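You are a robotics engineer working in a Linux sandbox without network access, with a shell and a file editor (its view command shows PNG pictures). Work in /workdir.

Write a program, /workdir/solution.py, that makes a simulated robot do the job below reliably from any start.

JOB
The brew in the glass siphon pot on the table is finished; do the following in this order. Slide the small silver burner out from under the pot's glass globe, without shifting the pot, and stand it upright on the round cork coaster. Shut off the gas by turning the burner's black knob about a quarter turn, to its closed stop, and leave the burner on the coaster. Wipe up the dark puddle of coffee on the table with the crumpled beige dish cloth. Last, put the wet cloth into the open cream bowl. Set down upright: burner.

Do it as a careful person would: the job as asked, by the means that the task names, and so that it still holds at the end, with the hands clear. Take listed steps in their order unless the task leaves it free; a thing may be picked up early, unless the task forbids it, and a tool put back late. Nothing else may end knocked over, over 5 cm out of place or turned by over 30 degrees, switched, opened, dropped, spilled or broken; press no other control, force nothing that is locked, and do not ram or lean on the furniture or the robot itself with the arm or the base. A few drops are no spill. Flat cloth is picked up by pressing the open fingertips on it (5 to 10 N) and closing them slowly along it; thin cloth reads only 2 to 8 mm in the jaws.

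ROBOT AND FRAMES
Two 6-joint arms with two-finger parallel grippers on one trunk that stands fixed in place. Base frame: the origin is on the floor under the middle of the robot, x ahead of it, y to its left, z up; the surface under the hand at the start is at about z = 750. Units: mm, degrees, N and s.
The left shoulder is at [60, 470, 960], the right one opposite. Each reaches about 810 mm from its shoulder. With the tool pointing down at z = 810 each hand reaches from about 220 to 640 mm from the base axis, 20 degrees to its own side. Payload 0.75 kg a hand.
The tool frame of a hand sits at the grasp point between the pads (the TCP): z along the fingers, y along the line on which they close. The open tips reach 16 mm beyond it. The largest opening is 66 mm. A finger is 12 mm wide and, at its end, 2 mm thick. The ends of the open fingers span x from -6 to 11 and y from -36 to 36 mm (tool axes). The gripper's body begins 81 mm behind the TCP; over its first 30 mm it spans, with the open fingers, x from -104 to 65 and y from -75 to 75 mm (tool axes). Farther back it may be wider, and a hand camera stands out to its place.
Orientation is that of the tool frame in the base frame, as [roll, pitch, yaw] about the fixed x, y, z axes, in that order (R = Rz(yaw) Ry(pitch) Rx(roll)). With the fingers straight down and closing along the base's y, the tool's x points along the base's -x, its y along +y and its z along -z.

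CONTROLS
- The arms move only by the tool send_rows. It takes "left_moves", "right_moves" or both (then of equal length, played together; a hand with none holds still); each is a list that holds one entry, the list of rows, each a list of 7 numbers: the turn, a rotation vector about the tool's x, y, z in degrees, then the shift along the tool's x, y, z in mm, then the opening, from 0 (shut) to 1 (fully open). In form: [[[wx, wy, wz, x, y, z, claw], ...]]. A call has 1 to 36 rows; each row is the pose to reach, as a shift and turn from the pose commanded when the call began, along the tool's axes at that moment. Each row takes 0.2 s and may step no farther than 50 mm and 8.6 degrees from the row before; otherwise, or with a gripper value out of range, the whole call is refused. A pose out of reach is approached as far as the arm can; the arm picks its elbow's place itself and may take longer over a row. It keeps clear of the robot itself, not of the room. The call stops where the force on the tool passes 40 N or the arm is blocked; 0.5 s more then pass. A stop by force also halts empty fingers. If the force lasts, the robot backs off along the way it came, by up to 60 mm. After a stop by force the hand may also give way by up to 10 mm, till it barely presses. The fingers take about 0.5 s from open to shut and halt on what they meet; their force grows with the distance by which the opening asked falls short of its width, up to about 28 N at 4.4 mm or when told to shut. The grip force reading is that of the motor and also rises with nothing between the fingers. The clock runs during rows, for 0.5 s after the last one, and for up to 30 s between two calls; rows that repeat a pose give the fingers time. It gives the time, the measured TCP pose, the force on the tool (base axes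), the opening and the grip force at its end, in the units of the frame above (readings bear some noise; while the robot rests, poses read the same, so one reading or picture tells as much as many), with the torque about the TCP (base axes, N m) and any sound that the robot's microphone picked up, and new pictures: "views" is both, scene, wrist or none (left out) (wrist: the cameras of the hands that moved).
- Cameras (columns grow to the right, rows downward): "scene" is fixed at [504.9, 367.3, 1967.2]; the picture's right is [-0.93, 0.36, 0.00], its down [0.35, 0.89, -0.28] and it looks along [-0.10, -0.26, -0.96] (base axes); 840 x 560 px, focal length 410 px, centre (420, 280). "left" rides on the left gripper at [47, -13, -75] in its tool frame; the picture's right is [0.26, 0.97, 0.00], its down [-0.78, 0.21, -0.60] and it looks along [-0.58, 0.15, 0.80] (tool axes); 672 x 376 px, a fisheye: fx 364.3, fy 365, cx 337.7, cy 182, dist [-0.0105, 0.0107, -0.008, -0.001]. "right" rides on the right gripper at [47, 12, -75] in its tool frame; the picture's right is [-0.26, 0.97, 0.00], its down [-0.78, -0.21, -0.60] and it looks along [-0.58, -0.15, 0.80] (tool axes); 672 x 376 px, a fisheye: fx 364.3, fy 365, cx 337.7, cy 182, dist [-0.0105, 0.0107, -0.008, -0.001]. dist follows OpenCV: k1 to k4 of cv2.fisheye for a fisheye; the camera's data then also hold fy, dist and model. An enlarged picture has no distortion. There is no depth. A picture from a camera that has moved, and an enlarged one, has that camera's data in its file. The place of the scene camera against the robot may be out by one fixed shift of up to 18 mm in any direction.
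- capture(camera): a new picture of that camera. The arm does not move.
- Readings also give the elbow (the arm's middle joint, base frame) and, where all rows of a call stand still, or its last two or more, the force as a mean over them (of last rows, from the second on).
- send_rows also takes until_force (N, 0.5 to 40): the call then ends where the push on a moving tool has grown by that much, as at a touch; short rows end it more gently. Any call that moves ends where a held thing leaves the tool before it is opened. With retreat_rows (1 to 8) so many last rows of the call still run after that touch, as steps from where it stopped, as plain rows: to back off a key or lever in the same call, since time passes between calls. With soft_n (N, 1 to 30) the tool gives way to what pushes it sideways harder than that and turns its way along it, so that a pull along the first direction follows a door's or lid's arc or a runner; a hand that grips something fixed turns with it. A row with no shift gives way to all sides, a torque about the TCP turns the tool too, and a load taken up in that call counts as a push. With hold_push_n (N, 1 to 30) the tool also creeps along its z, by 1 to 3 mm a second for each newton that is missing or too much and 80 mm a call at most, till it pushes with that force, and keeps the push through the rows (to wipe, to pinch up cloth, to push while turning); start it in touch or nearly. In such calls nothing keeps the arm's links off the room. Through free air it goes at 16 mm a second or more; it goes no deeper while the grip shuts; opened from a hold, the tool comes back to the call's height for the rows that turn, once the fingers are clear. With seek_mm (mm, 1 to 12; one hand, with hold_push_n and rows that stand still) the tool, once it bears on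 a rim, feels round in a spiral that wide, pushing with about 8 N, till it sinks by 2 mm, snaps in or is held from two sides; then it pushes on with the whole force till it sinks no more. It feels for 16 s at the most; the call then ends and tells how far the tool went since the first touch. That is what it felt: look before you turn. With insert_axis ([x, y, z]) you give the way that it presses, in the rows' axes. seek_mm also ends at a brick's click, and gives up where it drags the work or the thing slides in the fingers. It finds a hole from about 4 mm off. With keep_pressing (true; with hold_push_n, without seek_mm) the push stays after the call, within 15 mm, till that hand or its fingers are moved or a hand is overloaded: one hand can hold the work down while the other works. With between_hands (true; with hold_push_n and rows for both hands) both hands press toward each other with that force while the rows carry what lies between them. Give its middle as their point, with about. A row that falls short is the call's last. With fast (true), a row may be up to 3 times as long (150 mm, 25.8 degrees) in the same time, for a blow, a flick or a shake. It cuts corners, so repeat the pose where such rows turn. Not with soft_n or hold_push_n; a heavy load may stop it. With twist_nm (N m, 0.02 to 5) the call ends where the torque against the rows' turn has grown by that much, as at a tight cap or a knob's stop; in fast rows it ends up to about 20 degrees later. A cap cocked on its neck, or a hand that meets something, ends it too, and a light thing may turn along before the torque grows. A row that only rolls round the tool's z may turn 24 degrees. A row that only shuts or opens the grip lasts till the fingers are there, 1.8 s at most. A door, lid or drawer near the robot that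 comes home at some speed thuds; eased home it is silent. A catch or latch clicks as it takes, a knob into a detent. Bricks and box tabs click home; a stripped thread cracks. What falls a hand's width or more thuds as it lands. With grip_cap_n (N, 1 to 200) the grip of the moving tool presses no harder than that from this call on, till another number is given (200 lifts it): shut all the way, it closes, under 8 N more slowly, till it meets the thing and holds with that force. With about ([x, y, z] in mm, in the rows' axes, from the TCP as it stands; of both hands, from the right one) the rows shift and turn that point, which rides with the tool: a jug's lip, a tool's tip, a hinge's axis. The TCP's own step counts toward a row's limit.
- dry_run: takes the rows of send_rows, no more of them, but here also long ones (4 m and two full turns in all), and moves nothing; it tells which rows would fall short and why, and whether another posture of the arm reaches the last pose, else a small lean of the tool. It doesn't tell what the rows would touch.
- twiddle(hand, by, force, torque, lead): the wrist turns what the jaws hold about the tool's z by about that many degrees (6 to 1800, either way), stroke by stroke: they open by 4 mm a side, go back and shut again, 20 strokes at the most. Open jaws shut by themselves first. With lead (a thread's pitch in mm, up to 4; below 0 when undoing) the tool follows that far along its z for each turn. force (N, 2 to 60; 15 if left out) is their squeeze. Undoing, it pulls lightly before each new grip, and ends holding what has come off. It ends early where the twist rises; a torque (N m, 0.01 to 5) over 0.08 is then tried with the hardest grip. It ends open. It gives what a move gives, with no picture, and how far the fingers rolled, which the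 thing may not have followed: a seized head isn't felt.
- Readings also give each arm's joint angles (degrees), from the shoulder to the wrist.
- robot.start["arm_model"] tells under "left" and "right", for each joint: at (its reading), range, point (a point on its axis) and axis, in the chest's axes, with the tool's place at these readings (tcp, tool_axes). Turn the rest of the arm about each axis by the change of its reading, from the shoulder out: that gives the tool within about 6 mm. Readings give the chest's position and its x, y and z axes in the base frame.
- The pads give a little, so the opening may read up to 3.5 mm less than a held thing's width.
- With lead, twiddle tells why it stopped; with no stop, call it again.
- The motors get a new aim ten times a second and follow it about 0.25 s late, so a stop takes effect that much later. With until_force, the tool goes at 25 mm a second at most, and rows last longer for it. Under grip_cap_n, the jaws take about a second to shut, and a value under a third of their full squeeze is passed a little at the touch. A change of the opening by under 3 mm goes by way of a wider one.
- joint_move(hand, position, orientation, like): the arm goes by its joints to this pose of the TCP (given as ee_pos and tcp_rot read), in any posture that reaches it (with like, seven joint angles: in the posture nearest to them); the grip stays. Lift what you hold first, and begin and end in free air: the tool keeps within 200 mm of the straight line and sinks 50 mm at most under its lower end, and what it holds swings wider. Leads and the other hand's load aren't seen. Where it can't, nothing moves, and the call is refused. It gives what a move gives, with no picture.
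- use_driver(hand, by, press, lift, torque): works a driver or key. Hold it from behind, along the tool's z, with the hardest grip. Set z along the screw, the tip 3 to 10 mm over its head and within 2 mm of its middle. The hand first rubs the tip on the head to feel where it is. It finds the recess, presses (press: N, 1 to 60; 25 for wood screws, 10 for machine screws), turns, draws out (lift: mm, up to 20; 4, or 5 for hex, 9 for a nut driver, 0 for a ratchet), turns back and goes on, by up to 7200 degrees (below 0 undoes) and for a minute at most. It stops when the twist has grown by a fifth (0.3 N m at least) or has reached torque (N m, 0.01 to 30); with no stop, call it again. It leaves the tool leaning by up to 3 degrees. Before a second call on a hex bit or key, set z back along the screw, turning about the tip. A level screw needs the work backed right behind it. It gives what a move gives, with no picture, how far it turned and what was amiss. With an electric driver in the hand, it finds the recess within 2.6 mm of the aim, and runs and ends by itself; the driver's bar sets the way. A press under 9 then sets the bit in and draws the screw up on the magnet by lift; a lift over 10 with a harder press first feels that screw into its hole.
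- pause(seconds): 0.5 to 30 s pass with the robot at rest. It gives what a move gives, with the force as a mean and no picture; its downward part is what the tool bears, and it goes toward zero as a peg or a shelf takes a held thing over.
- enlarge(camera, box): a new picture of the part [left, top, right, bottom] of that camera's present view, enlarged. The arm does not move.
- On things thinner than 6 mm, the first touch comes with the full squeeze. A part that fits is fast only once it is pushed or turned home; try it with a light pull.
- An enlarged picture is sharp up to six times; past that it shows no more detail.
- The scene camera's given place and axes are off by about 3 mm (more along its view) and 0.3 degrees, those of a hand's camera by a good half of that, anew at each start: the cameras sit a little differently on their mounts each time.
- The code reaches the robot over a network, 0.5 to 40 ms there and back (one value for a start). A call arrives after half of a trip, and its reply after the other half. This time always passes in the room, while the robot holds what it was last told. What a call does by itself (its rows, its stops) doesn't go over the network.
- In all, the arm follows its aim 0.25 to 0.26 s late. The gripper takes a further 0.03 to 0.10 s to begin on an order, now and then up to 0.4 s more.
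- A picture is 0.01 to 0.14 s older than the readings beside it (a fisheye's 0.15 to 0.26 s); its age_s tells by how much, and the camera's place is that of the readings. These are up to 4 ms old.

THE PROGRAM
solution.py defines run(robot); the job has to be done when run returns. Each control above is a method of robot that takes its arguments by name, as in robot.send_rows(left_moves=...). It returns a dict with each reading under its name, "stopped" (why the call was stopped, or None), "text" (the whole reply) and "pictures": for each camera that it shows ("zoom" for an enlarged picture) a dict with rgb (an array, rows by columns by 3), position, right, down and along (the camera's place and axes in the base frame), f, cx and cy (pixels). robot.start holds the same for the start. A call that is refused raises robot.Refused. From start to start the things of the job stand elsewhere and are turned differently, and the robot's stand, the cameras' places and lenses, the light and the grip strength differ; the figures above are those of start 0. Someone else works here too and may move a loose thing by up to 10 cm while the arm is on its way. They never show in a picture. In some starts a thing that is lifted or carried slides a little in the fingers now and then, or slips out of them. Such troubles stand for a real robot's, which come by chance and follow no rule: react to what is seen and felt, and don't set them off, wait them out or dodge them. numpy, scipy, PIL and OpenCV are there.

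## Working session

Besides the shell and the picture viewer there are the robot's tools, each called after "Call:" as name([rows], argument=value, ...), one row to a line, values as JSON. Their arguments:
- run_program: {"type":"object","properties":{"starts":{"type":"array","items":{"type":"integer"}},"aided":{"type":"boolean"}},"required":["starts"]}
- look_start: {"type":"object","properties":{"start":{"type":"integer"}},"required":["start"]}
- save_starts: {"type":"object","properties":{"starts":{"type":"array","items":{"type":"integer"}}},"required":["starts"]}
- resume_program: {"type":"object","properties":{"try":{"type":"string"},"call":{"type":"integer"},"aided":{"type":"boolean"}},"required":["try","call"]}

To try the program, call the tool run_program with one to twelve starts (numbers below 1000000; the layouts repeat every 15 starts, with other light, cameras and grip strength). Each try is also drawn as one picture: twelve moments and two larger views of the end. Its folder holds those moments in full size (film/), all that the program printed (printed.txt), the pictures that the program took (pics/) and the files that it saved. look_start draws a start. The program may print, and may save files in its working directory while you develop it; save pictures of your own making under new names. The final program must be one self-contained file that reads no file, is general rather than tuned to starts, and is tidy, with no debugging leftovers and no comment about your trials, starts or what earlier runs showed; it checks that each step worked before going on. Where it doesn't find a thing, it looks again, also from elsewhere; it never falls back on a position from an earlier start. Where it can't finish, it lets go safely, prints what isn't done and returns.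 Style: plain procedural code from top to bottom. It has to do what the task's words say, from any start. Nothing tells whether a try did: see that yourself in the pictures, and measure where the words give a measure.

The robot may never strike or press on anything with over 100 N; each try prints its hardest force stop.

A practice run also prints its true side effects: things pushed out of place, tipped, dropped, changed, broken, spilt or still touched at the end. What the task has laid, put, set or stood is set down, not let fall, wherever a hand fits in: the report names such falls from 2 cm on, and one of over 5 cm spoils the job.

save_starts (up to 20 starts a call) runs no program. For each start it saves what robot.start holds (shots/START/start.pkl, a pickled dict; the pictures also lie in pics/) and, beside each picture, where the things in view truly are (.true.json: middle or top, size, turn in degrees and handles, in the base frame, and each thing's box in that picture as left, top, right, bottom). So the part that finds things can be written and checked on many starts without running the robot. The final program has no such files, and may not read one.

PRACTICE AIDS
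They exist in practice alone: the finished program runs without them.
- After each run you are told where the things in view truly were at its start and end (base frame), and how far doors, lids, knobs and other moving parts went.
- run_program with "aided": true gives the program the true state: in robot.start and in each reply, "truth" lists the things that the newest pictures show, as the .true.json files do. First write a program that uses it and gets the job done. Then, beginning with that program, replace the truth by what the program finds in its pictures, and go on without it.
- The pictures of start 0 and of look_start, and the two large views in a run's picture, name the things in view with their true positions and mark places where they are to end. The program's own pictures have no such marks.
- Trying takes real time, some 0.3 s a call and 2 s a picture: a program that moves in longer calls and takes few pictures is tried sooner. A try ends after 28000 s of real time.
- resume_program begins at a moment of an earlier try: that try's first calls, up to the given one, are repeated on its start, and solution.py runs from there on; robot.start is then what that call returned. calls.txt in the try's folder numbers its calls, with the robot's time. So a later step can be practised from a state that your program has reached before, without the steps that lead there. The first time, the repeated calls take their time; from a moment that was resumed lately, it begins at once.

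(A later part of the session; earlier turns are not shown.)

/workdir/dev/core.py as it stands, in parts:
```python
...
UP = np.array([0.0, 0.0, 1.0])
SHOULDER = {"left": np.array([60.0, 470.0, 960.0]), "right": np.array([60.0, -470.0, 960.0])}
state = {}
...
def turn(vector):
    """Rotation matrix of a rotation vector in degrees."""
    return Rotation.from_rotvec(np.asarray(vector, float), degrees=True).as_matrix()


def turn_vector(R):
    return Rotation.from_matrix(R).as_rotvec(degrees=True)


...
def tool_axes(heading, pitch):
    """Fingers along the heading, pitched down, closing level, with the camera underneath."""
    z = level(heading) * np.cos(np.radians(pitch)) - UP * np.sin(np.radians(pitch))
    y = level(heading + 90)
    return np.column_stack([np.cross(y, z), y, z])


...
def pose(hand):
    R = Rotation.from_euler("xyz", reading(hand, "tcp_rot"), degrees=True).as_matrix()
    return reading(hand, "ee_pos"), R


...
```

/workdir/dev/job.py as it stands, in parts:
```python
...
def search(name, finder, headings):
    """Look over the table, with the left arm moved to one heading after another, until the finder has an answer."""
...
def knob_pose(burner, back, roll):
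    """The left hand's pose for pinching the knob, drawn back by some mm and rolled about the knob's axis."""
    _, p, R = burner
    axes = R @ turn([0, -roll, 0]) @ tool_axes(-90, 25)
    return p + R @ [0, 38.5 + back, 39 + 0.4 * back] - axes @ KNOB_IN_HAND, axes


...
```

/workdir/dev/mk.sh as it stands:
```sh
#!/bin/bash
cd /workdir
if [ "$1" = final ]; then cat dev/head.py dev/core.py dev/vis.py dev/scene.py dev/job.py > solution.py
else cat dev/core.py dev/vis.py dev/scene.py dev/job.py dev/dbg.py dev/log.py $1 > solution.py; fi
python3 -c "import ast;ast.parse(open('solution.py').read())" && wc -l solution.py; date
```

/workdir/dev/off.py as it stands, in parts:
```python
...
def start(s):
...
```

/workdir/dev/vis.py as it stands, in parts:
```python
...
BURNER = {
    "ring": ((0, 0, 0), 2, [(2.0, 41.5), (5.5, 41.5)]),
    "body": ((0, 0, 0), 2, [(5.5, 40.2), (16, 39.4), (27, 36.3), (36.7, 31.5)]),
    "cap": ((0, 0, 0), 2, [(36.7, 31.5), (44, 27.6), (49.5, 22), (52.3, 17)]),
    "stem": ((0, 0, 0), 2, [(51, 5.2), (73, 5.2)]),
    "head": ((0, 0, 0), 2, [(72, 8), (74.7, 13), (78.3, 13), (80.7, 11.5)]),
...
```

Call:
run_program(starts=[1,2,3])

```text
start 1: the program ran to its end; ended at 292 s after 161 calls; force stops 0; side effects: none; picture: runs/014_start1/film.png
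truly, at the start (base frame, mm): butane burner middle [580.0, -20.0, 792.0], turned -180.0 degrees; coaster middle [419.0, -97.0, 753.0], turned -51.0 degrees; gas knob middle [580.0, 17.0, 789.0], turned to 90.0 degrees (shut 0.0, open 120.0); beige dish cloth middle [546.0, 339.0, 761.0], its own corners [[571.0, 316.0, 753.0], [509.0, 205.0, 754.0], [419.0, 423.0, 754.0], [655.0, 438.0, 755.0]], 68% lying open; cream waste bowl middle [287.0, 493.0, 784.0], turned -166.0 degrees; glass brewing chamber middle [580.0, -20.0, 979.0], turned 180.0 degrees; paper towel middle [471.0, -283.0, 753.0], its own corners [[588.0, -254.0, 752.0], [392.0, -205.0, 760.0], [361.0, -315.0, 751.0], [564.0, -365.0, 751.0]], 93% lying open; igniter button middle [580.0, -53.0, 795.0], slid to -0.0 (shut 0.0, open 4.0); glass siphon pot middle [604.0, -20.0, 850.0], turned 180.0 degrees; smoked plastic grounds cup middle [309.0, -371.0, 778.0], turned 172.0 degrees; black chamber stand middle [488.0, -314.0, 786.0], turned -180.0 degrees; bamboo stirring paddle middle [527.0, -296.0, 772.0], turned 142.0 degrees; black coffee scoop middle [420.0, -380.0, 756.0], turned 142.0 degrees
truly, at the end (base frame, mm): butane burner middle [418.0, -101.0, 798.0], turned -149.0 degrees; coaster middle [418.0, -104.0, 753.0], turned -52.0 degrees; beige dish cloth middle [290.0, 490.0, 791.0], its own corners [[281.0, 473.0, 760.0], [258.0, 477.0, 760.0], [274.0, 526.0, 765.0], [315.0, 505.0, 761.0]], 16% lying open; cream waste bowl middle [287.0, 493.0, 784.0], turned -166.0 degrees; black coffee scoop middle [420.0, -380.0, 756.0], turned 142.0 degrees; black chamber stand middle [488.0, -314.0, 786.0], turned -180.0 degrees; bamboo stirring paddle middle [527.0, -296.0, 772.0], turned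 142.0 degrees; smoked plastic grounds cup middle [309.0, -371.0, 778.0], turned 172.0 degrees; paper towel middle [471.0, -283.0, 753.0], its own corners [[588.0, -254.0, 752.0], [392.0, -205.0, 760.0], [361.0, -315.0, 751.0], [564.0, -365.0, 751.0]], 93% lying open; glass brewing chamber middle [580.0, -20.0, 979.0], turned 180.0 degrees
truly, parts that move: gas knob turns from 0 (shut) to 120 (open) degrees: 90 at the start, -0 to 90.1 on the way, 0 at the end; igniter button slides from 0 (shut) to 4 (open) mm: -0 at the start, -0 to -0 on the way, -0 at the end
The job is done.

start 2: the program ran to its end; ended at 278 s after 152 calls; force stops 0; side effects: none; picture: runs/014_start2/film.png
truly, at the start (base frame, mm): butane burner middle [530.0, 30.0, 792.0], turned 180.0 degrees; coaster middle [389.0, 6.0, 753.0], turned -73.0 degrees; gas knob middle [530.0, 67.0, 789.0], turned to 90.0 degrees (shut 0.0, open 120.0); beige dish cloth middle [496.0, 388.0, 761.0], its own corners [[522.0, 366.0, 753.0], [460.0, 255.0, 754.0], [369.0, 473.0, 754.0], [605.0, 487.0, 755.0]], 68% lying open; cream waste bowl middle [302.0, 542.0, 784.0], turned 4.0 degrees; glass brewing chamber middle [530.0, 30.0, 979.0], turned 180.0 degrees; glass siphon pot middle [554.0, 30.0, 850.0], turned 180.0 degrees; igniter button middle [530.0, -3.0, 795.0], slid to -0.0 (shut 0.0, open 4.0); paper towel middle [421.0, -234.0, 753.0], its own corners [[538.0, -204.0, 752.0], [342.0, -155.0, 760.0], [310.0, -265.0, 751.0], [514.0, -315.0, 751.0]], 93% lying open; bamboo stirring paddle middle [477.0, -246.0, 772.0], turned 142.0 degrees; black chamber stand middle [438.0, -264.0, 786.0], turned 180.0 degrees; smoked plastic grounds cup middle [259.0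, -321.0, 778.0], turned 172.0 degrees; black coffee scoop middle [370.0, -330.0, 756.0], turned 142.0 degrees
truly, at the end (base frame, mm): butane burner middle [392.0, 3.0, 798.0], turned -143.0 degrees; coaster middle [392.0, 3.0, 753.0], turned -72.0 degrees; beige dish cloth middle [301.0, 542.0, 790.0], its own corners [[304.0, 530.0, 761.0], [282.0, 512.0, 764.0], [271.0, 574.0, 773.0], [306.0, 572.0, 761.0]], 18% lying open; cream waste bowl middle [302.0, 542.0, 784.0], turned 4.0 degrees; black chamber stand middle [438.0, -264.0, 786.0], turned 180.0 degrees; black coffee scoop middle [370.0, -330.0, 756.0], turned 142.0 degrees; bamboo stirring paddle middle [477.0, -246.0, 772.0], turned 142.0 degrees; paper towel middle [421.0, -234.0, 753.0], its own corners [[538.0, -204.0, 752.0], [342.0, -155.0, 760.0], [310.0, -265.0, 751.0], [514.0, -315.0, 751.0]], 93% lying open; smoked plastic grounds cup middle [259.0, -321.0, 778.0], turned 172.0 degrees; glass brewing chamber middle [530.0, 30.0, 979.0], turned 180.0 degrees
truly, parts that move: gas knob turns from 0 (shut) to 120 (open) degrees: 90 at the start, -0 to 90 on the way, -0 at the end; igniter button slides from 0 (shut) to 4 (open) mm: -0 at the start, -0 to -0 on the way, -0 at the end
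The job is done.

start 3: the program ran to its end; ended at 492 s after 238 calls; force stops 0; side effects: none; picture: runs/014_start3/film.png
truly, at the start (base frame, mm): butane burner middle [530.0, 30.0, 792.0], turned 180.0 degrees; coaster middle [262.0, -79.0, 753.0], turned 7.0 degrees; beige dish cloth middle [496.0, 388.0, 761.0], its own corners [[522.0, 366.0, 753.0], [460.0, 255.0, 754.0], [369.0, 473.0, 754.0], [605.0, 487.0, 755.0]], 68% lying open; cream waste bowl middle [330.0, 669.0, 784.0], turned 87.0 degrees; glass brewing chamber middle [530.0, 30.0, 979.0], turned 180.0 degrees; igniter button middle [530.0, -3.0, 795.0], slid to -0.0 (shut 0.0, open 4.0); paper towel middle [421.0, -234.0, 753.0], its own corners [[538.0, -204.0, 752.0], [342.0, -155.0, 760.0], [310.0, -265.0, 751.0], [514.0, -315.0, 751.0]], 93% lying open; bamboo stirring paddle middle [477.0, -246.0, 772.0], turned 142.0 degrees; glass siphon pot middle [554.0, 30.0, 850.0], turned 180.0 degrees; black chamber stand middle [438.0, -264.0, 786.0], turned 180.0 degrees; black coffee scoop middle [370.0, -330.0, 756.0], turned 142.0 degrees; smoked plastic grounds cup middle [259.0, -321.0, 778.0], turned 172.0 degrees
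truly, at the end (base frame, mm): butane burner middle [263.0, -76.0, 798.0], turned -158.0 degrees; coaster middle [263.0, -78.0, 753.0], turned 8.0 degrees; gas knob middle [249.0, -41.0, 795.0], turned to 90.0 degrees (shut 0.0, open 120.0); beige dish cloth middle [496.0, 388.0, 761.0], its own corners [[522.0, 366.0, 753.0], [460.0, 255.0, 754.0], [369.0, 473.0, 754.0], [605.0, 487.0, 755.0]], 68% lying open; cream waste bowl middle [330.0, 669.0, 784.0], turned 87.0 degrees; black chamber stand middle [438.0, -264.0, 786.0], turned 180.0 degrees; black coffee scoop middle [370.0, -330.0, 756.0], turned 142.0 degrees; bamboo stirring paddle middle [477.0, -246.0, 772.0], turned 142.0 degrees; paper towel middle [421.0, -234.0, 753.0], its own corners [[538.0, -204.0, 752.0], [342.0, -155.0, 760.0], [310.0, -265.0, 751.0], [514.0, -315.0, 751.0]], 93% lying open; smoked plastic grounds cup middle [259.0, -321.0, 778.0], turned 172.0 degrees; igniter button middle [275.0, -106.0, 801.0], slid to -0.0 (shut 0.0, open 4.0); glass brewing chamber middle [530.0, 30.0, 979.0], turned 180.0 degrees
truly, parts that move: igniter button slides from 0 (shut) to 4 (open) mm: -0 at the start, -0 to -0 on the way, -0 at the end; gas knob turns from 0 (shut) to 120 (open) degrees: 90 at the start, 90 to 90 on the way, 90 at the end
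Stopping: the knob does not get to its stop. Not done: gas shut off; puddle wiped up; cloth into the bowl.
```

```bash
cd /workdir; grep -v "pic " runs/014_start3/log.txt | cut -c1-170 | sed -n '30,130p'
```

```text
  48.4   steer r [446.  -3. 844.] err [-0.1  0.7  0.9] F [ 11.  14. -16.] op 25.1 j5 -50 L [-0.2 -0.2  0.  -0. ] 
  48.4 slide_out  -> True 
  48.4 coaster_in  -> ([270. -81. 756.] 0.35) 
  53.9   steer r [ 281. -110.  844.] err [0.2 0.4 0.7] F [1. 5. 3.] op 25.1 j5 -79 L [-0.1 -0.2  0.   0.1] 
  53.9 coaster_in  -> ([269. -81. 756.] 0.40) 
  53.9 burner_in  -> ([260.2 -83.6 767.7] 28.36 0.43) 
  57.5   steer r [ 290. -107.  844.] err [ 0.5 -0.3 -1.3] F [3. 7. 3.] op 25.1 j5 -77 L [-0.1  0.2  0.1  0.2] 
  57.5 coaster_in  -> ([269. -81. 756.] 0.40) 
  57.5 burner_in  -> ([269.9 -81.8 765.7] 20.77 0.46) 
  57.5 bring_over_coaster  -> [269. -81. 756.] [1.8s]
  59.7   steer r [ 291. -107.  839.] err [0.5 0.6 0.6] F [-3. -6. 11.] op 25.1 j5 -78 L [-0.1  0.2  0.1  0.2] 
  61.0   steer r [ 291. -107.  837.] err [0.6 0.9 0.9] F [-2. -6.  9.] op 25.1 j5 -78 L [-0.1  0.2  0.1  0.2] 
  62.3   steer r [ 291. -107.  834.] err [0.6 0.7 2.1] F [-5. -7. 12.] op 25.1 j5 -79 L [-0.1  0.2  0.1  0.2] 
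  63.7   steer r [ 291. -107.  832.] err [1.4 1.3 5.1] F [-3. -9. 14.] op 25.1 j5 -80 L [-0.1  0.2  0.1  0.2] 
  63.7 touch_down (right [ 290.6 -107.4  839.3] R[-44.9  93.1  44.6] 810.30) -> 836.90 
  65.4   grip r 1.00 op 65.9 0.0 [ 292.8 -105.7  836.9]
  67.1   steer r [ 268. -143.  849.] err [ 3.3 -0.9 -0.8] F [  6.   6. -12.] op 65.9 j5 -87 L [-0.5  0.2  0.1  0.4] 
  68.8   steer r [ 243. -181.  947.] err [-3.  -0.9 -2.5] F [  8.   9. -15.] op 65.9 j5 -64 L [-1.   0.2  0.1  0.1] 
  68.8 coaster_in  -> ([269.4 -80.3 756. ] 0.46) 
  68.8 burner_in  -> ([269.9 -78.3 756. ] 20.92 0.65) 
  71.7   swing r [ 454. -401. 1020.] q [ 10. -12. 149.  -0. -34.   0.]
  75.2   swing l [216.  62. 970.] q [ 69.   5. 144.   0. -50.  -0.]
  76.9   steer l [213.  70. 847.] err [-0.3 -1.9 15. ] F [-2. 11.  6.] op 65.9 j5 -49 L [ 0.  -0.3  0.5  0. ] 
  76.9 match 6 reach 36 q 0.71 [272.5 -75.9 762.3] [-0.3 -1.4 23.4] moved [2.6 2.4 6.3]
  79.9   steer l [238.   1. 823.] err [-16.1  45.2  41. ] F [-4. 12.  7.] op 52.9 j5 -47 L [ 0.  -0.8  1.   0. ] 
  79.9 match 7 reach 6 q 0.71 [271.1 -74.9 763.5] [-0.  -1.  23.5] moved [-1.5  1.1  1.2]
  79.9 knob_angle  -> (90.00 0.66) 
  96.3   steer l [248. -15. 815.] err [-22.1  40.9  39.3] F [-4. 12.  7.] op 35.9 j5 -51 L [ 0. -1.  1.  0.] 
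  96.3 match 8 reach 6 q 0.69 [268.7 -75.8 764.4] [-0.5 -0.4 23.3] moved [-2.4 -0.9  0.9]
 112.5   steer l [252. -29. 810.] err [-26.1  48.4  44.9] F [-5. 11.  7.] op 35.9 j5 -51 L [ 0. -1.  1.  0.] 
 112.5 match 9 reach 6 q 0.67 [268.2 -75.2 764.4] [-0.4 -0.3 23.5] moved [-0.5  0.5 -0. ]
 129.2   steer l [252. -29. 810.] err [-26.1  48.4  44.9] F [-5. 12.  6.] op 35.9 j5 -52 L [ 0. -1.  1.  0.] 
 129.2 match 10 reach 6 q 0.66 [268.3 -74.9 764.5] [-0.4 -0.4 23.5] moved [0.1 0.4 0.1]
 145.5   steer l [252. -29. 810.] err [-25.3  48.3  44.7] F [-4. 12.  8.] op 35.9 j5 -51 L [ 0. -1.  1.  0.] 
 145.5 match 11 reach 6 q 0.67 [268.5 -75.3 764.5] [-0.4 -0.5 23.4] moved [ 0.2 -0.4  0. ]
 145.5 turn_knob  -> None [5.3s]
 149.0   steer l [204.  93. 857.] err [-20.6  56.5  41.8] F [ 8. -8. -9.] op 65.9 j5 -49 L [ 0.5 -1.   1.  -0.5] 
 149.0 match 12 reach 36 q 0.77 [275.5 -78.5 767.8] [-0.5 -1.5 23.5] moved [ 5.5 -0.2 11.8]
 154.6   steer l [240.  -2. 828.] err [-26.4  49.7  43.6] F [-1. 12.  5.] op 52.9 j5 -47 L [ 0.5 -1.   1.  -0.5] 
 154.6 match 13 reach 6 q 0.67 [271.9 -75.6 763.9] [-0.1 -1.4 23.1] moved [-3.6  2.9 -3.8]
 154.6 knob_angle  -> (94.50 0.30) 
 157.8   steer l [220.  51. 839.] err [-17.8  47.7  45.9] F [-2.  3.  8.] op 65.9 j5 -50 L [ 0.5 -1.   1.  -0.5] 
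 157.8 match 14 reach 36 q 0.80 [273.2 -75.9 764.9] [-0.2 -1.2 23.6] moved [3.3 2.4 8.9]
 162.8   steer l [239.   1. 825.] err [-24.6  50.4  43.2] F [-2. 12.  6.] op 52.9 j5 -47 L [ 0.5 -1.   1.  -0.5] 
 162.8 match 15 reach 6 q 0.71 [271.6 -75.4 763.9] [-0.2 -1.2 23.3] moved [-1.7  0.5 -1. ]
 162.8 knob_angle  -> (90.00 0.65) 
 180.2   steer l [249. -16. 816.] err [-25.3  48.4  44.4] F [-4. 11.  6.] op 35.9 j5 -52 L [ 0.5 -1.   1.  -0.5] 
 180.2 match 16 reach 6 q 0.69 [269.2 -75.7 765. ] [-0.4 -0.7 23.2] moved [-2.3 -0.3  1.1]
 197.1   steer l [253. -29. 811.] err [-25.9  48.3  44.5] F [-4. 11.  5.] op 35.9 j5 -51 L [ 0.5 -1.   1.  -0.5] 
 197.1 match 17 reach 6 q 0.67 [268.1 -75.5 764.4] [-0.4 -0.4 23.4] moved [-1.1  0.2 -0.6]
 213.5   steer l [252. -29. 810.] err [-26.1  48.2  44.9] F [-4.  9.  6.] op 35.9 j5 -51 L [ 0.5 -1.   1.  -0.5] 
 213.5 match 18 reach 6 q 0.65 [268.1 -75.  764.3] [-0.4 -0.3 23.5] moved [-0.   0.5 -0. ]
 229.9   steer l [252. -29. 810.] err [-25.4  48.3  44.8] F [-3. 12.  7.] op 35.9 j5 -51 L [ 0.5 -1.   1.  -0.5] 
 229.9 match 19 reach 6 q 0.66 [268.4 -75.1 764.3] [-0.4 -0.4 23.4] moved [ 0.3 -0.1 -0. ]
 229.9 turn_knob  -> None [5.2s]
 233.4   steer l [213.  70. 847.] err [-21.2  54.4  40.4] F [ 7. -9. -9.] op 65.9 j5 -49 L [ 1. -1.  1. -1.] 
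 233.4 match 20 reach 36 q 0.80 [274.4 -77.2 767.2] [-0.5 -1.5 23.5] moved [ 4.4  1.1 11.2]
 238.6   steer l [239.  -0. 827.] err [-26.3  49.9  42.7] F [-2. 11.  5.] op 52.9 j5 -46 L [ 1. -1.  1. -1.] 
 238.6 match 21 reach 6 q 0.69 [271.7 -75.7 763.7] [-0.1 -1.3 23.1] moved [-2.7  1.5 -3.5]
 238.6 knob_angle  -> (88.50 0.62) 
 255.6   steer l [249. -16. 815.] err [-24.9  48.9  44.3] F [-4. 11.  5.] op 35.9 j5 -52 L [ 1. -1.  1. -1.] 
 255.6 match 22 reach 6 q 0.68 [269.3 -75.9 764.8] [-0.5 -0.6 23.3] moved [-2.4 -0.2  1.1]
 272.4   steer l [253. -30. 810.] err [-25.3  48.   44.8] F [-3. 12.  7.] op 35.9 j5 -51 L [ 1. -1.  1. -1.] 
 272.4 match 23 reach 6 q 0.66 [268.7 -75.2 764.2] [-0.3 -0.4 23.5] moved [-0.6  0.7 -0.6]
 289.0   steer l [252. -29. 810.] err [-25.4  48.7  44.6] F [-3. 10.  6.] op 35.9 j5 -51 L [ 1. -1.  1. -1.] 
 289.0 match 24 reach 6 q 0.68 [268.5 -75.2 764.2] [-0.4 -0.4 23.4] moved [-0.1 -0.  -0.1]
 305.3   steer l [252. -29. 810.] err [-25.8  48.4  45.1] F [-4. 11.  7.] op 35.9 j5 -51 L [ 1. -1.  1. -1.] 
 305.3 match 25 reach 6 q 0.67 [268.2 -75.2 764.3] [-0.4 -0.4 23.4] moved [-0.4  0.1  0.1]
 305.3 turn_knob  -> None [5.4s]
 308.9   steer l [204.  93. 857.] err [-18.7  53.   37.7] F [  6.  -8. -12.] op 65.9 j5 -50 L [ 1. -1.  1. -1.] 
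 308.9 match 26 reach 36 q 0.81 [275.3 -78.4 767.5] [-0.6 -1.6 23.5] moved [ 5.3 -0.1 11.5]
 314.8   steer l [240.  -2. 827.] err [-25.9  49.7  42.7] F [-2. 11.  5.] op 52.9 j5 -47 L [ 1. -1.  1. -1.] 
 314.8 match 27 reach 6 q 0.69 [271.8 -75.9 764. ] [-0.2 -1.2 23.2] moved [-3.5  2.5 -3.5]
 314.8 knob_angle  -> (88.50 0.62) 
 331.9   steer l [249. -16. 816.] err [-25.4  48.9  44. ] F [-4. 11.  6.] op 35.9 j5 -52 L [ 1. -1.  1. -1.] 
 331.9 match 28 reach 6 q 0.69 [269.2 -75.6 764.9] [-0.5 -0.6 23.3] moved [-2.6  0.2  0.9]
 348.8   steer l [253. -29. 811.] err [-25.7  48.4  44.7] F [-4. 10.  7.] op 35.9 j5 -51 L [ 1. -1.  1. -1.] 
 348.8 match 29 reach 6 q 0.66 [268.3 -75.  764.4] [-0.4 -0.4 23.4] moved [-0.9  0.6 -0.5]
 365.2   steer l [252. -29. 810.] err [-25.1  48.4  45.2] F [-3. 11.  6.] op 35.9 j5 -51 L [ 1. -1.  1. -1.] 
 365.2 match 30 reach 6 q 0.69 [268.6 -75.3 764.5] [-0.4 -0.4 23.5] moved [ 0.3 -0.3  0.1]
 381.5   steer l [252. -29. 810.] err [-25.4  48.5  44.7] F [-4. 12.  9.] op 35.9 j5 -51 L [ 1. -1.  1. -1.] 
 381.5 match 31 reach 6 q 0.68 [268.5 -75.1 764.4] [-0.4 -0.4 23.4] moved [-0.1  0.1 -0.2]
 381.5 turn_knob  -> None [5.2s]
 385.1   steer l [220.  51. 839.] err [-21.5  50.8  40.5] F [  6.  -8. -13.] op 65.9 j5 -50 L [ 1. -1.  1. -1.] 
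 385.1 match 32 reach 36 q 0.70 [274.4 -77.7 766.1] [-0.6 -1.6 23.6] moved [ 4.4  0.7 10.1]
 390.4   steer l [239.  -1. 826.] err [-25.9  50.3  43.4] F [-3. 12.  5.] op 52.9 j5 -47 L [ 1. -1.  1. -1.] 
 390.4 match 33 reach 6 q 0.71 [272.1 -75.6 764. ] [-0.3 -1.3 23.2] moved [-2.3  2.1 -2. ]
 390.4 knob_angle  -> (87.00 0.63) 
 407.5   steer l [249. -16. 816.] err [-24.4  48.7  43.8] F [-4. 11.  6.] op 35.9 j5 -52 L [ 1. -1.  1. -1.] 
 407.5 match 34 reach 6 q 0.69 [269.3 -76.  764.8] [-0.4 -0.7 23.3] moved [-2.8 -0.4  0.8]
 424.3   steer l [253. -30. 810.] err [-26.2  48.5  45. ] F [-3. 10.  6.] op 35.9 j5 -51 L [ 1. -1.  1. -1.] 
 424.3 match 35 reach 6 q 0.60 [272.1 -81.1 763.7] [-1.7 -1.2 23.9] moved [ 2.8 -5.1 -1.1]
 441.7   steer l [255. -34. 808.] err [-27.8  53.2  48.7] F [-3. 11.  6.] op 35.9 j5 -53 L [ 1. -1.  1. -1.] 
 441.7 match 36 reach 6 q 0.63 [272.2 -80.5 762.1] [-1.9 -0.8 23.9] moved [ 0.1  0.5 -1.6]
 458.8   steer l [255. -33. 806.] err [-29.2  56.3  51.5] F [-4. 11.  8.] op 35.9 j5 -54 L [ 1. -1.  1. -1.] 
 458.8 match 37 reach 6 q 0.63 [272.5 -81.1 763.8] [-2.2 -1.  23.8] moved [ 0.3 -0.6  1.7]
 458.8 turn_knob  -> None [5.1s]
 462.1   steer l [213.  70. 847.] err [-24.3  60.9  45.8] F [  8.  -8. -14.] op 65.9 j5 -49 L [ 1. -1.  1. -1.] 
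 462.1 match 38 reach 36 q 0.80 [274.9 -78.1 767.1] [-0.5 -1.6 23.5] moved [ 5.   0.3 11.1]
 467.5   steer l [240.  -1. 827.] err [-29.3  58.7  49.7] F [-3. 11.  6.] op 52.9 j5 -47 L [ 1. -1.  1. -1.] 
 467.5 match 39 reach 6 q 0.73 [272.7 -77.  763.7] [-0.3 -1.3 23.2] moved [-2.2  1.  -3.4]
```

```bash
cd /workdir; for s in 1 2; do echo == $s; awk '/slide_out/{f=1} /knob_angle/{f=0} f' runs/014_start$s/log.txt | grep -v "pic " | cut -c1-150; done
```

```text
== 1
  42.7 slide_out  -> True 
  42.7 coaster_in  -> ([465. -72. 756.] 0.06) 
  47.5   steer r [416. -94. 840.] err [0.8 0.3 1.8] F [-8. -4.  9.] op 25.0 j5 -64 L [-0.1  0.3 -0.  -0. ] 
  47.5 coaster_in  -> ([ 423. -109.  756.] 0.36) 
  47.5 burner_in  -> ([ 422.2 -105.2  768.8] 32.04 0.48) 
  49.8   steer r [418. -97. 840.] err [-1.2  1.3  0.1] F [0. 2. 4.] op 25.0 j5 -64 L [-0.1  0.3 -0.   0. ] 
  49.8 coaster_in  -> ([ 423. -109.  756.] 0.35) 
  49.8 burner_in  -> ([ 423.2 -107.7  767.1] 32.09 0.47) 
  49.8 bring_over_coaster  -> [ 423. -109.  756.] [1.8s]
  51.9   steer r [416. -96. 838.] err [1.3 0.6 1.3] F [-7. -4.  7.] op 25.0 j5 -64 L [-0.1  0.3 -0.   0. ] 
  53.2   steer r [416. -96. 835.] err [-0.4  1.1  0.7] F [2. 2. 2.] op 25.0 j5 -65 L [-0.1  0.3 -0.   0. ] 
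  54.5   steer r [416. -96. 832.] err [-2.1  0.2 -1.7] F [0. 2. 6.] op 25.0 j5 -65 L [-0.1  0.3 -0.   0. ] 
  55.7   steer r [416. -96. 830.] err [0.7 0.1 0.6] F [-4. -4.  7.] op 25.0 j5 -66 L [-0.1  0.3 -0.   0. ] 
  57.0   steer r [416. -96. 828.] err [0.4 0.  0.4] F [-6. -4.  9.] op 25.0 j5 -66 L [-0.1  0.3 -0.   0. ] 
  58.3   steer r [416. -96. 825.] err [0.7 0.6 2.6] F [-7. -6.  8.] op 25.0 j5 -66 L [-0.1  0.3 -0.   0. ] 
  59.8   steer r [416. -96. 822.] err [0.9 1.3 4.8] F [-4. -5.  9.] op 25.0 j5 -67 L [-0.1  0.3 -0.   0. ] 
  59.8 touch_down (right [416.5 -95.8 837.5] R[-50.6  89.5  46.8] 808.50) -> 827.30 
  61.5   grip r 1.00 op 65.6 0.0 [416.8 -93.1 826.4]
  63.2   steer r [ 395. -133.  838.] err [-1.6 -0.4 -4.5] F [  7.   6. -14.] op 65.6 j5 -72 L [-0.6  0.3 -0.  -0. ] 
  64.9   steer r [ 374. -172.  936.] err [-0.4 -0.3 -0.7] F [  8.   7. -14.] op 65.6 j5 -62 L [-0.7  0.3 -0.  -0.1] 
  64.9 coaster_in  -> ([ 423.2 -109.2  756. ] 0.48) 
  64.9 burner_in  -> ([ 423.2 -106.7  756. ] 32.40 0.62) 
  67.6   swing r [ 454. -401. 1020.] q [ 10. -12. 148.  -0. -35.   0.]
  70.8   swing l [343.  20. 970.] q [ 58.  17. 124.   1. -42.  -1.]
  73.0   steer l [338.  27. 847.] err [-1.6 -0.7  0.1] F [-6. 11.  5.] op 65.9 j5 -36 L [0.  0.  0.1 0. ] 
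  73.0 match 5 reach 36 q 0.63 [415.7 -99.6 755.5] [ 0.6 -1.7 29.9] moved [-7.5  7.2 -0.5]
  76.8   steer l [373. -28. 817.] err [ 0.5 -0.6 -2.4] F [-9. 11.  6.] op 53.0 j5 -31 L [ 0.   0.3 -0.3  0. ] 
  76.8 match 6 reach 6 q 0.47 [416.3 -98.9 755.5] [ 0.6 -1.6 31.3] moved [0.6 0.6 0. ]
== 2
  46.9 slide_out  -> True 
  46.9 coaster_in  -> ([390.   6. 756.] 0.15) 
  50.8   steer r [395.  -9. 843.] err [-1.8  0.6  0. ] F [  6.   7. -13.] op 25.1 j5 -58 L [-0.3  0.5 -0.3  0.1] 
  50.8 coaster_in  -> ([390.   4. 756.] 0.33) 
  50.8 burner_in  -> ([382.1   2.7 767. ] 33.92 0.50) 
  53.1   steer r [401.  -7. 843.] err [ 0.2 -0.7 -0.9] F [ -9. -10.   5.] op 25.1 j5 -57 L [-0.3  0.5 -0.4  0.1] 
  53.1 coaster_in  -> ([390.   3. 756.] 0.37) 
  53.1 burner_in  -> ([390.7   3.8 766.1] 33.80 0.51) 
  53.1 bring_over_coaster  -> [390.   3. 756.] [2.0s]
  55.5   steer r [401.  -7. 839.] err [0.  0.4 2.1] F [-8. -8.  7.] op 25.1 j5 -58 L [-0.3  0.5 -0.4  0.1] 
  56.8   steer r [401.  -7. 837.] err [-0.1 -0.4  0.2] F [-8. -8.  8.] op 25.1 j5 -58 L [-0.3  0.5 -0.4  0.1] 
  58.2   steer r [401.  -7. 834.] err [-1.8  0.5  1.6] F [-9. -8.  5.] op 25.1 j5 -58 L [-0.3  0.5 -0.4  0.1] 
  59.5   steer r [401.  -7. 832.] err [-0.9  1.1  3.6] F [-8. -8.  9.] op 25.1 j5 -58 L [-0.3  0.5 -0.4  0.1] 
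  61.1   steer r [401.  -7. 829.] err [-0.4  1.6  6. ] F [-9. -8. 11.] op 25.1 j5 -58 L [-0.3  0.5 -0.4  0.1] 
  61.1 touch_down (right [401.4  -7.4 839.4] R[-60.1  83.2  50.6] 810.40) -> 835.40 
  62.8   grip r 1.00 op 65.8 0.0 [401.  -6. 833.]
  64.6   steer r [386. -48. 845.] err [-1.4  0.7 -3.7] F [  8.   8. -11.] op 65.8 j5 -64 L [-0.8  0.5 -0.4  0.2] 
  66.3   steer r [371. -91. 943.] err [-1.   0.   0.3] F [  8.   8. -11.] op 65.8 j5 -56 L [-0.7  0.5 -0.4  0.1] 
  66.3 coaster_in  -> ([391.2   4.3 756. ] 0.50) 
  66.3 burner_in  -> ([390.7   5.3 756. ] 36.99 0.61) 
  69.1   swing r [ 454. -401. 1020.] q [ 10. -11. 148.  -1. -35.   0.]
  72.6   swing l [300. 125. 970.] q [ 57.   2. 147.   5. -52.  -3.]
  74.8   steer l [295. 132. 847.] err [-0.8 -1.3 -0.5] F [-4.  9.  3.] op 66.0 j5 -50 L [0.  0.2 0.1 0. ] 
  74.8 match 5 reach 36 q 0.67 [391.2  13.6 755.4] [ 2.8 -3.  34.2] moved [ 0.6  8.3 -0.6]
  79.1   steer l [342.  79. 819.] err [-0.4  0.2  0.1] F [-8.  8.  7.] op 52.9 j5 -43 L [0.  0.1 0.1 0. ] 
  79.1 match 6 reach 6 q 0.69 [391.3  13.2 754.5] [ 2.8 -3.  33.8] moved [ 0.1 -0.4 -0.9]
```

View /workdir/runs/014_start3/film.png

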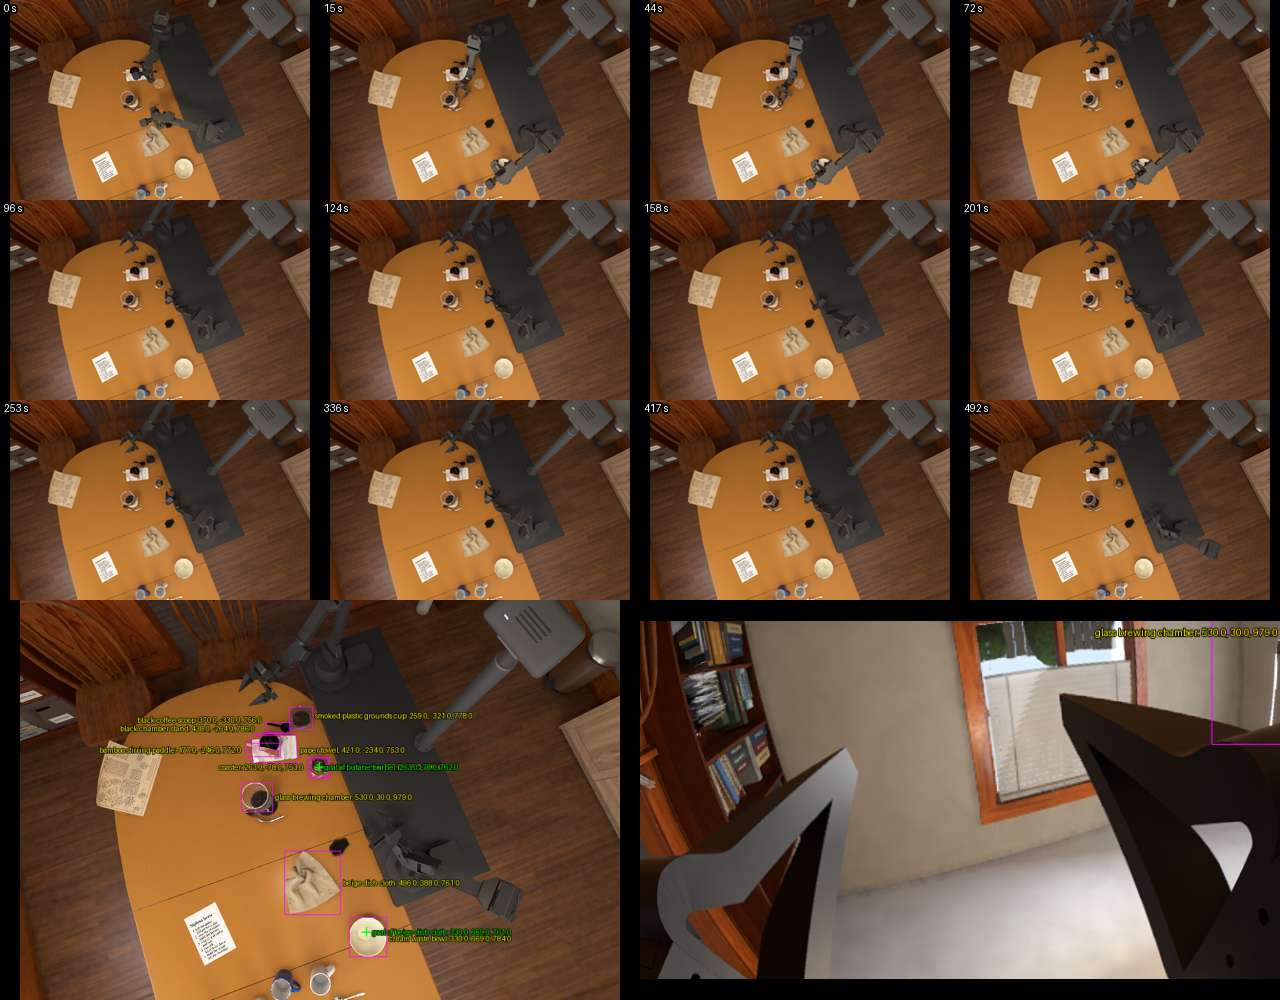

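```bash
cd /workdir; sed -n 38,56p runs/014_start3/calls.txt; cat dev/e8.py | head -30; python3 - <<'E'
import pickle
st=pickle.load(open('/workdir/shots/3/start.pkl','rb'))
print(st['arm_model']['left']['range'])
E
```

```text
38 57.5 s send_rows
39 57.5 s enlarge
40 59.7 s send_rows
41 61.0 s send_rows
42 62.3 s send_rows
43 63.7 s send_rows
44 65.4 s send_rows
45 67.1 s send_rows
46 68.8 s send_rows
47 68.9 s enlarge
48 71.7 s joint_move
49 75.2 s joint_move
50 76.9 s send_rows
51 76.9 s enlarge
52 79.9 s send_rows
53 79.9 s enlarge
54 81.0 s enlarge
55 84.0 s send_rows
56 86.6 s send_rows
SH={'left':np.array([60,470,0.]),'right':np.array([60,-470,0.])}
def down(p,hand='left'): return tool_axes(heading_of(np.array(p)-SH[hand]),90)
def park(hand,heading,r=320,z=1060):
    p=at_height(SH[hand]+r*level(heading),z); swing_to(hand,p,down(p,hand),reading(hand,'joint angles'))
def area(name,x0,x1,y0,y1):
    z=close_up('scene',[(x,y,750) for x in (x0,x1) for y in (y0,y1)]); dump(name,z)
def run(robot):
    begin(robot)
    park('left',20); park('right',-10)
    shot('A','scene'); T={t['name']:t for t in call('capture',camera='scene')['truth']+robot.start['truth']}
    B=at_height(T['glass brewing chamber']['centre'],750)
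    area('Aa',150,700,-250,400)
    snap('Apot',B+[0,0,150],200); snap('Acoaster',T['coaster']['centre'],110); snap('Apuddle',B+[-200,230,0],130)
    park('left',-80)
    shot('B','scene'); T.update({t['name']:t for t in call('capture',camera='scene')['truth']}); dump('T',T)
    area('Ba',150,700,150,800)
    L=np.array(T['beige dish cloth']['centre']); W=np.array(T['cream waste bowl']['centre'])
    snap('Bbowl',W,130)
    for n,X in (('L',L),('W',W)):
        p=at_height(X,960); R=tool_axes(heading_of(p-SH['left']),90)
        q=at_height(p,1060); swing_to('left',q,R,reading('left','joint angles')); 
        steer('left',p-60*level(heading_of(p-SH['left']))*(n=='L'),R,rest=2); shot('h'+n,'left'); dump('r'+n,{k:v for k,v in state['reading'].items() if k!='pictures'})
    snap('Wbowl',W,130)
[[-175.0, 175.0], [-104.0, 70.0], [0.0, 0.0], [2.0, 178.0], [-175.0, 175.0], [-105.0, 126.0], [-175.0, 175.0]]
```

```bash
cd /workdir; cat > dev/x1.py <<'E'
def dry(hand,p,R,text=False):
    p0,R0=state['aim'][hand]
    r=state['robot'].dry_run(**{hand+'_moves':[[[*map(float,turn_vector(R0.T@R)),*map(float,R0.T@(p-p0)),1.0]]]})
    return r['text']
def run(robot):
    class Rb: pass
    st=robot.start
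    print(list(st.keys()))
    state.update(robot=robot,reading=st); state['aim']={h:pose(h) for h in SHOULDER}
    for x,y,yaw in ((270,-78,23),(270,-78,35),(270,-78,45),(270,-78,55),(220,-78,35),(220,-78,50),(220,-78,65),(220,-78,80)):
        b=(BURNER,np.array([x,y,756.]),turn(UP*yaw))
        for back,roll in ((110,0),(35,0),(0,-28),(0,28)):
            print(x,y,yaw,back,roll,dry('left',*knob_pose(b,back,roll))[:230].replace('\n',' '))
E
dev/mk.sh dev/x1.py
```

```text
1390 solution.py
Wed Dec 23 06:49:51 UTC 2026
```

Call:
resume_program(try="014_start3", call=49)

```text
start 3: the program ran to its end; ended at 76 s after 32 calls; force stops 0; side effects: none; picture: runs/015_start3/film.png
truly, at the start (base frame, mm): butane burner middle [530.0, 30.0, 792.0], turned 180.0 degrees; coaster middle [262.0, -79.0, 753.0], turned 7.0 degrees; beige dish cloth middle [496.0, 388.0, 761.0], its own corners [[522.0, 366.0, 753.0], [460.0, 255.0, 754.0], [369.0, 473.0, 754.0], [605.0, 487.0, 755.0]], 68% lying open; cream waste bowl middle [330.0, 669.0, 784.0], turned 87.0 degrees; glass brewing chamber middle [530.0, 30.0, 979.0], turned 180.0 degrees; igniter button middle [530.0, -3.0, 795.0], slid to -0.0 (shut 0.0, open 4.0); paper towel middle [421.0, -234.0, 753.0], its own corners [[538.0, -204.0, 752.0], [342.0, -155.0, 760.0], [310.0, -265.0, 751.0], [514.0, -315.0, 751.0]], 93% lying open; bamboo stirring paddle middle [477.0, -246.0, 772.0], turned 142.0 degrees; glass siphon pot middle [554.0, 30.0, 850.0], turned 180.0 degrees; black chamber stand middle [438.0, -264.0, 786.0], turned 180.0 degrees; black coffee scoop middle [370.0, -330.0, 756.0], turned 142.0 degrees; smoked plastic grounds cup middle [259.0, -321.0, 778.0], turned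 172.0 degrees
truly, at the end (base frame, mm): butane burner middle [263.0, -76.0, 798.0], turned -158.0 degrees; coaster middle [263.0, -78.0, 753.0], turned 8.0 degrees; beige dish cloth middle [496.0, 388.0, 761.0], its own corners [[522.0, 366.0, 753.0], [460.0, 255.0, 754.0], [369.0, 473.0, 754.0], [605.0, 487.0, 755.0]], 68% lying open; cream waste bowl middle [330.0, 669.0, 784.0], turned 87.0 degrees; igniter button middle [275.0, -106.0, 801.0], slid to -0.0 (shut 0.0, open 4.0); black chamber stand middle [438.0, -264.0, 786.0], turned 180.0 degrees; black coffee scoop middle [370.0, -330.0, 756.0], turned 142.0 degrees; bamboo stirring paddle middle [477.0, -246.0, 772.0], turned 142.0 degrees; paper towel middle [421.0, -234.0, 753.0], its own corners [[538.0, -204.0, 752.0], [342.0, -155.0, 760.0], [310.0, -265.0, 751.0], [514.0, -315.0, 751.0]], 93% lying open; smoked plastic grounds cup middle [259.0, -321.0, 778.0], turned 172.0 degrees; glass brewing chamber middle [530.0, 30.0, 979.0], turned 180.0 degrees; glass siphon pot middle [554.0, 30.0, 850.0], turned 180.0 degrees
truly, parts that move: igniter button slides from 0 (shut) to 4 (open) mm: -0 at the start, -0 to -0 on the way, -0 at the end
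nd would fall short: row 1 (row 1: the arm would meet the robot's body; short by 78.0 mm and 13.0 degrees; no clear posture reaches the last pose from here)
220 -78 35 0 28 left hand would fall short: row 1 (row 1: the arm would meet the robot's body; short by 84.0 mm and 16.0 degrees; no clear posture reaches the last pose from here)
220 -78 50 110 0 left hand would fall short: row 1 (row 1: the arm would meet the robot's body; short by 24.0 mm and 5.0 degrees; no clear posture reaches the last pose from here)
220 -78 50 35 0 left hand would fall short: row 1 (row 1: the arm would meet the robot's body; short by 65.0 mm and 11.0 degrees; no clear posture reaches the last pose from here)
220 -78 50 0 -28 left hand would fall short: row 1 (row 1: the arm would meet the robot's body; short by 81.0 mm and 16.0 degrees; no clear posture reaches the last pose from here)
220 -78 50 0 28 left hand would fall short: row 1 (row 1: the arm would meet the robot's body; short by 85.0 mm and 19.0 degrees; no clear posture reaches the last pose from here)
220 -78 65 110 0 left hand would fall short: row 1 (row 1: the arm would meet the robot's body; short by 28.0 mm and 6.0 degrees; no clear posture reaches the last pose from here)
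220 -78 65 35 0 left hand would fall short: row 1 (row 1: the arm would meet the robot's body; short by 69.0 mm and 16.0 degrees; no clear posture reaches the last pose from here)
220 -78 65 0 -28 left hand would fall short: row 1 (row 1: the arm would meet the robot's body; short by 86.0 mm and 21.0 degrees; no clear posture reaches the last pose from here)
220 -78 65 0 28 left hand would fall short: row 1 (row 1: the arm would meet the robot's body; short by 86.0 mm and 23.0 degrees; no clear posture reaches the last pose from here)
220 -78 80 110 0 left hand would fall short: row 1 (row 1: the arm would meet the robot's body; short by 30.0 mm and 8.0 degrees; no clear posture reaches the last pose from here)
220 -78 80 35 0 left hand would fall short: row 1 (row 1: the arm would meet the robot's body; short by 74.0 mm and 21.0 degrees; no clear posture reaches the last pose from here)
220 -78 80 0 -28 left hand would fall short: row 1 (row 1: the arm would meet the robot's body; short by 92.0 mm and 27.0 degrees; no clear posture reaches the last pose from here)
220 -78 80 0 28 left hand would fall short: row 1 (row 1: the arm would meet the robot's body; short by 87.0 mm and 27.0 degrees; no clear posture reaches the last pose from here)
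```

```bash
cd /workdir; sed -e 's/left hand would fall short: row 1 (row 1: the arm would meet//' -e 's/no clear posture.*//' runs/015_start3/printed.txt | cut -c1-200 | head -24; python3 - <<'E'
import json,glob
rows=[]
for s in range(15):
    T={}
    for f in glob.glob(f'/workdir/shots/{s}/pics/*.true.json'):
        j=json.load(open(f)); j=j if isinstance(j,list) else j.get('things',j)
        for t in j: T[t['name']]=t
    g=lambda n:[round(v) for v in T[n]['centre'][:2]] if n in T else None
    print(s,'pot',g('glass brewing chamber'),'coaster',g('coaster'),'bowl',g('cream waste bowl'))
E
```

```text
['stopped', 'text', 't', 'left_ee_pos', 'left_tcp_rot', 'left_wrist_force', 'left_moment', 'left_opening', 'left_grip_force', 'left_joint angles', 'left_elbow', 'right_ee_pos', 'right_tcp_rot', 'right
270 -78 23 110 0  the robot's body; short by 18.0 mm and 2.0 degrees; 
270 -78 23 35 0  the robot's body; short by 54.0 mm and 5.0 degrees; 
270 -78 23 0 -28  the robot's body; short by 61.0 mm and 10.0 degrees; another posture of the arm reaches the last pose)
270 -78 23 0 28  the robot's body; short by 73.0 mm and 12.0 degrees; 
270 -78 35 110 0  the robot's body; short by 19.0 mm and 3.0 degrees; 
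270 -78 35 35 0  the robot's body; short by 59.0 mm and 7.0 degrees; 
270 -78 35 0 -28  the robot's body; short by 78.0 mm and 13.0 degrees; 
270 -78 35 0 28  the robot's body; short by 84.0 mm and 16.0 degrees; 
270 -78 45 110 0  the robot's body; short by 20.0 mm and 4.0 degrees; 
270 -78 45 35 0  the robot's body; short by 61.0 mm and 10.0 degrees; 
270 -78 45 0 -28  the robot's body; short by 80.0 mm and 16.0 degrees; 
270 -78 45 0 28  the robot's body; short by 83.0 mm and 18.0 degrees; 
270 -78 55 110 0  the robot's body; short by 22.0 mm and 5.0 degrees; 
270 -78 55 35 0  the robot's body; short by 62.0 mm and 14.0 degrees; 
270 -78 55 0 -28  the robot's body; short by 82.0 mm and 17.0 degrees; 
270 -78 55 0 28  the robot's body; short by 83.0 mm and 20.0 degrees; 
220 -78 35 110 0  the robot's body; short by 21.0 mm and 3.0 degrees; 
220 -78 35 35 0  the robot's body; short by 61.0 mm and 7.0 degrees; 
220 -78 35 0 -28  the robot's body; short by 78.0 mm and 13.0 degrees; 
220 -78 35 0 28  the robot's body; short by 84.0 mm and 16.0 degrees; 
220 -78 50 110 0  the robot's body; short by 24.0 mm and 5.0 degrees; 
220 -78 50 35 0  the robot's body; short by 65.0 mm and 11.0 degrees; 
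220 -78 50 0 -28  the robot's body; short by 81.0 mm and 16.0 degrees; 
0 pot [530, 30] coaster [347, -11] bowl [405, 573]
1 pot [580, -20] coaster [419, -97] bowl [287, 493]
2 pot [530, 30] coaster [389, 6] bowl [302, 542]
3 pot [530, 30] coaster [262, -79] bowl [330, 669]
4 pot [530, 80] coaster [312, 4] bowl [358, 684]
5 pot [580, 80] coaster [289, 31] bowl [340, 602]
6 pot [580, -20] coaster [262, -116] bowl [264, 542]
7 pot [580, 30] coaster [438, -20] bowl [259, 548]
8 pot [530, -20] coaster [235, -126] bowl [398, 510]
9 pot [530, 30] coaster [276, -69] bowl [293, 630]
10 pot [580, 30] coaster [421, -68] bowl [286, 642]
11 pot [530, 30] coaster [221, -117] bowl [272, 542]
12 pot [530, 30] coaster [236, -112] bowl [358, 599]
13 pot [580, 30] coaster [365, -7] bowl [407, 517]
14 pot [580, 30] coaster [267, -107] bowl [269, 564]
```

```bash
cd /workdir; cat > dev/x1.py <<'E'
import re
def dry(hand,poses):
    p0,R0=state['aim'][hand]
    r=state['robot'].dry_run(**{hand+'_moves':[[[*map(float,turn_vector(R0.T@R)),*map(float,R0.T@(p-p0)),1.0] for p,R in poses]]})
    return r['text']
def lowest(hand,x,y,R):
    zs=[960]+list(range(900,755,-10))
    t=dry(hand,[(np.array([x,y,z],float),R) for z in zs])
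    m=re.search(r'rows? (\d+)',t)
    if 'short' not in t or not m: return ' -- '
    return '%3d%s'%(zs[int(m.group(1))-1],'b' if 'body' in t else '?')
def run(robot):
    st=robot.start
    state.update(robot=robot,reading=st); state['aim']={h:pose(h) for h in SHOULDER}
    f=open('map.txt','w')
    xs=(160,190,210,230,250,270,290,310,330)
    for h,pitch in ((-70,25),(-90,25),(-110,25),(-70,45),(-70,65),(-70,90)):
        print('left',h,pitch,xs,file=f)
        for y in (-170,-120,-70,-20,30,80,130):
            print('%5d'%y,*[lowest('left',x,y,tool_axes(h,pitch)) for x in xs],file=f,flush=True)
    for h,pitch in ((55,8),(75,8)):
        print('right',h,pitch,xs,file=f)
        for y in (-220,-170,-120,-70,-20,30):
            print('%5d'%y,*[lowest('right',x,y,tool_axes(h,pitch)) for x in xs],file=f,flush=True)
E
dev/mk.sh dev/x1.py
```

```text
1401 solution.py
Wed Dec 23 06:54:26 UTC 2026
```

Call:
resume_program(try="014_start3", call=49)

```text
start 3: the program ran to its end; ended at 81 s after 486 calls; force stops 0; side effects: none; picture: runs/016_start3/film.png
truly, at the start (base frame, mm): butane burner middle [530.0, 30.0, 792.0], turned 180.0 degrees; coaster middle [262.0, -79.0, 753.0], turned 7.0 degrees; beige dish cloth middle [496.0, 388.0, 761.0], its own corners [[522.0, 366.0, 753.0], [460.0, 255.0, 754.0], [369.0, 473.0, 754.0], [605.0, 487.0, 755.0]], 68% lying open; cream waste bowl middle [330.0, 669.0, 784.0], turned 87.0 degrees; glass brewing chamber middle [530.0, 30.0, 979.0], turned 180.0 degrees; igniter button middle [530.0, -3.0, 795.0], slid to -0.0 (shut 0.0, open 4.0); paper towel middle [421.0, -234.0, 753.0], its own corners [[538.0, -204.0, 752.0], [342.0, -155.0, 760.0], [310.0, -265.0, 751.0], [514.0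, -315.0, 751.0]], 93% lying open; bamboo stirring paddle middle [477.0, -246.0, 772.0], turned 142.0 degrees; glass siphon pot middle [554.0, 30.0, 850.0], turned 180.0 degrees; black chamber stand middle [438.0, -264.0, 786.0], turned 180.0 degrees; black coffee scoop middle [370.0, -330.0, 756.0], turned 142.0 degrees; smoked plastic grounds cup middle [259.0, -321.0, 778.0], turned 172.0 degrees
truly, at the end (base frame, mm): butane burner middle [263.0, -76.0, 798.0], turned -158.0 degrees; coaster middle [263.0, -78.0, 753.0], turned 8.0 degrees; beige dish cloth middle [496.0, 388.0, 761.0], its own corners [[522.0, 366.0, 753.0], [460.0, 255.0, 754.0], [369.0, 473.0, 754.0], [605.0, 487.0, 755.0]], 68% lying open; cream waste bowl middle [330.0, 669.0, 784.0], turned 87.0 degrees; black chamber stand middle [438.0, -264.0, 786.0], turned 180.0 degrees; black coffee scoop middle [370.0, -330.0, 756.0], turned 142.0 degrees; bamboo stirring paddle middle [477.0, -246.0, 772.0], turned 142.0 degrees; paper towel middle [421.0, -234.0, 753.0], its own corners [[538.0, -204.0, 752.0], [342.0, -155.0, 760.0], [310.0, -265.0, 751.0], [514.0, -315.0, 751.0]], 93% lying open; smoked plastic grounds cup middle [259.0, -321.0, 778.0], turned 172.0 degrees; glass brewing chamber middle [530.0, 30.0, 979.0], turned 180.0 degrees; glass siphon pot middle [554.0, 30.0, 850.0], turned 180.0 degrees
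truly, parts that move: igniter button slides from 0 (shut) to 4 (open) mm: -0 at the start, -0 to -0 on the way, -0 at the end
```

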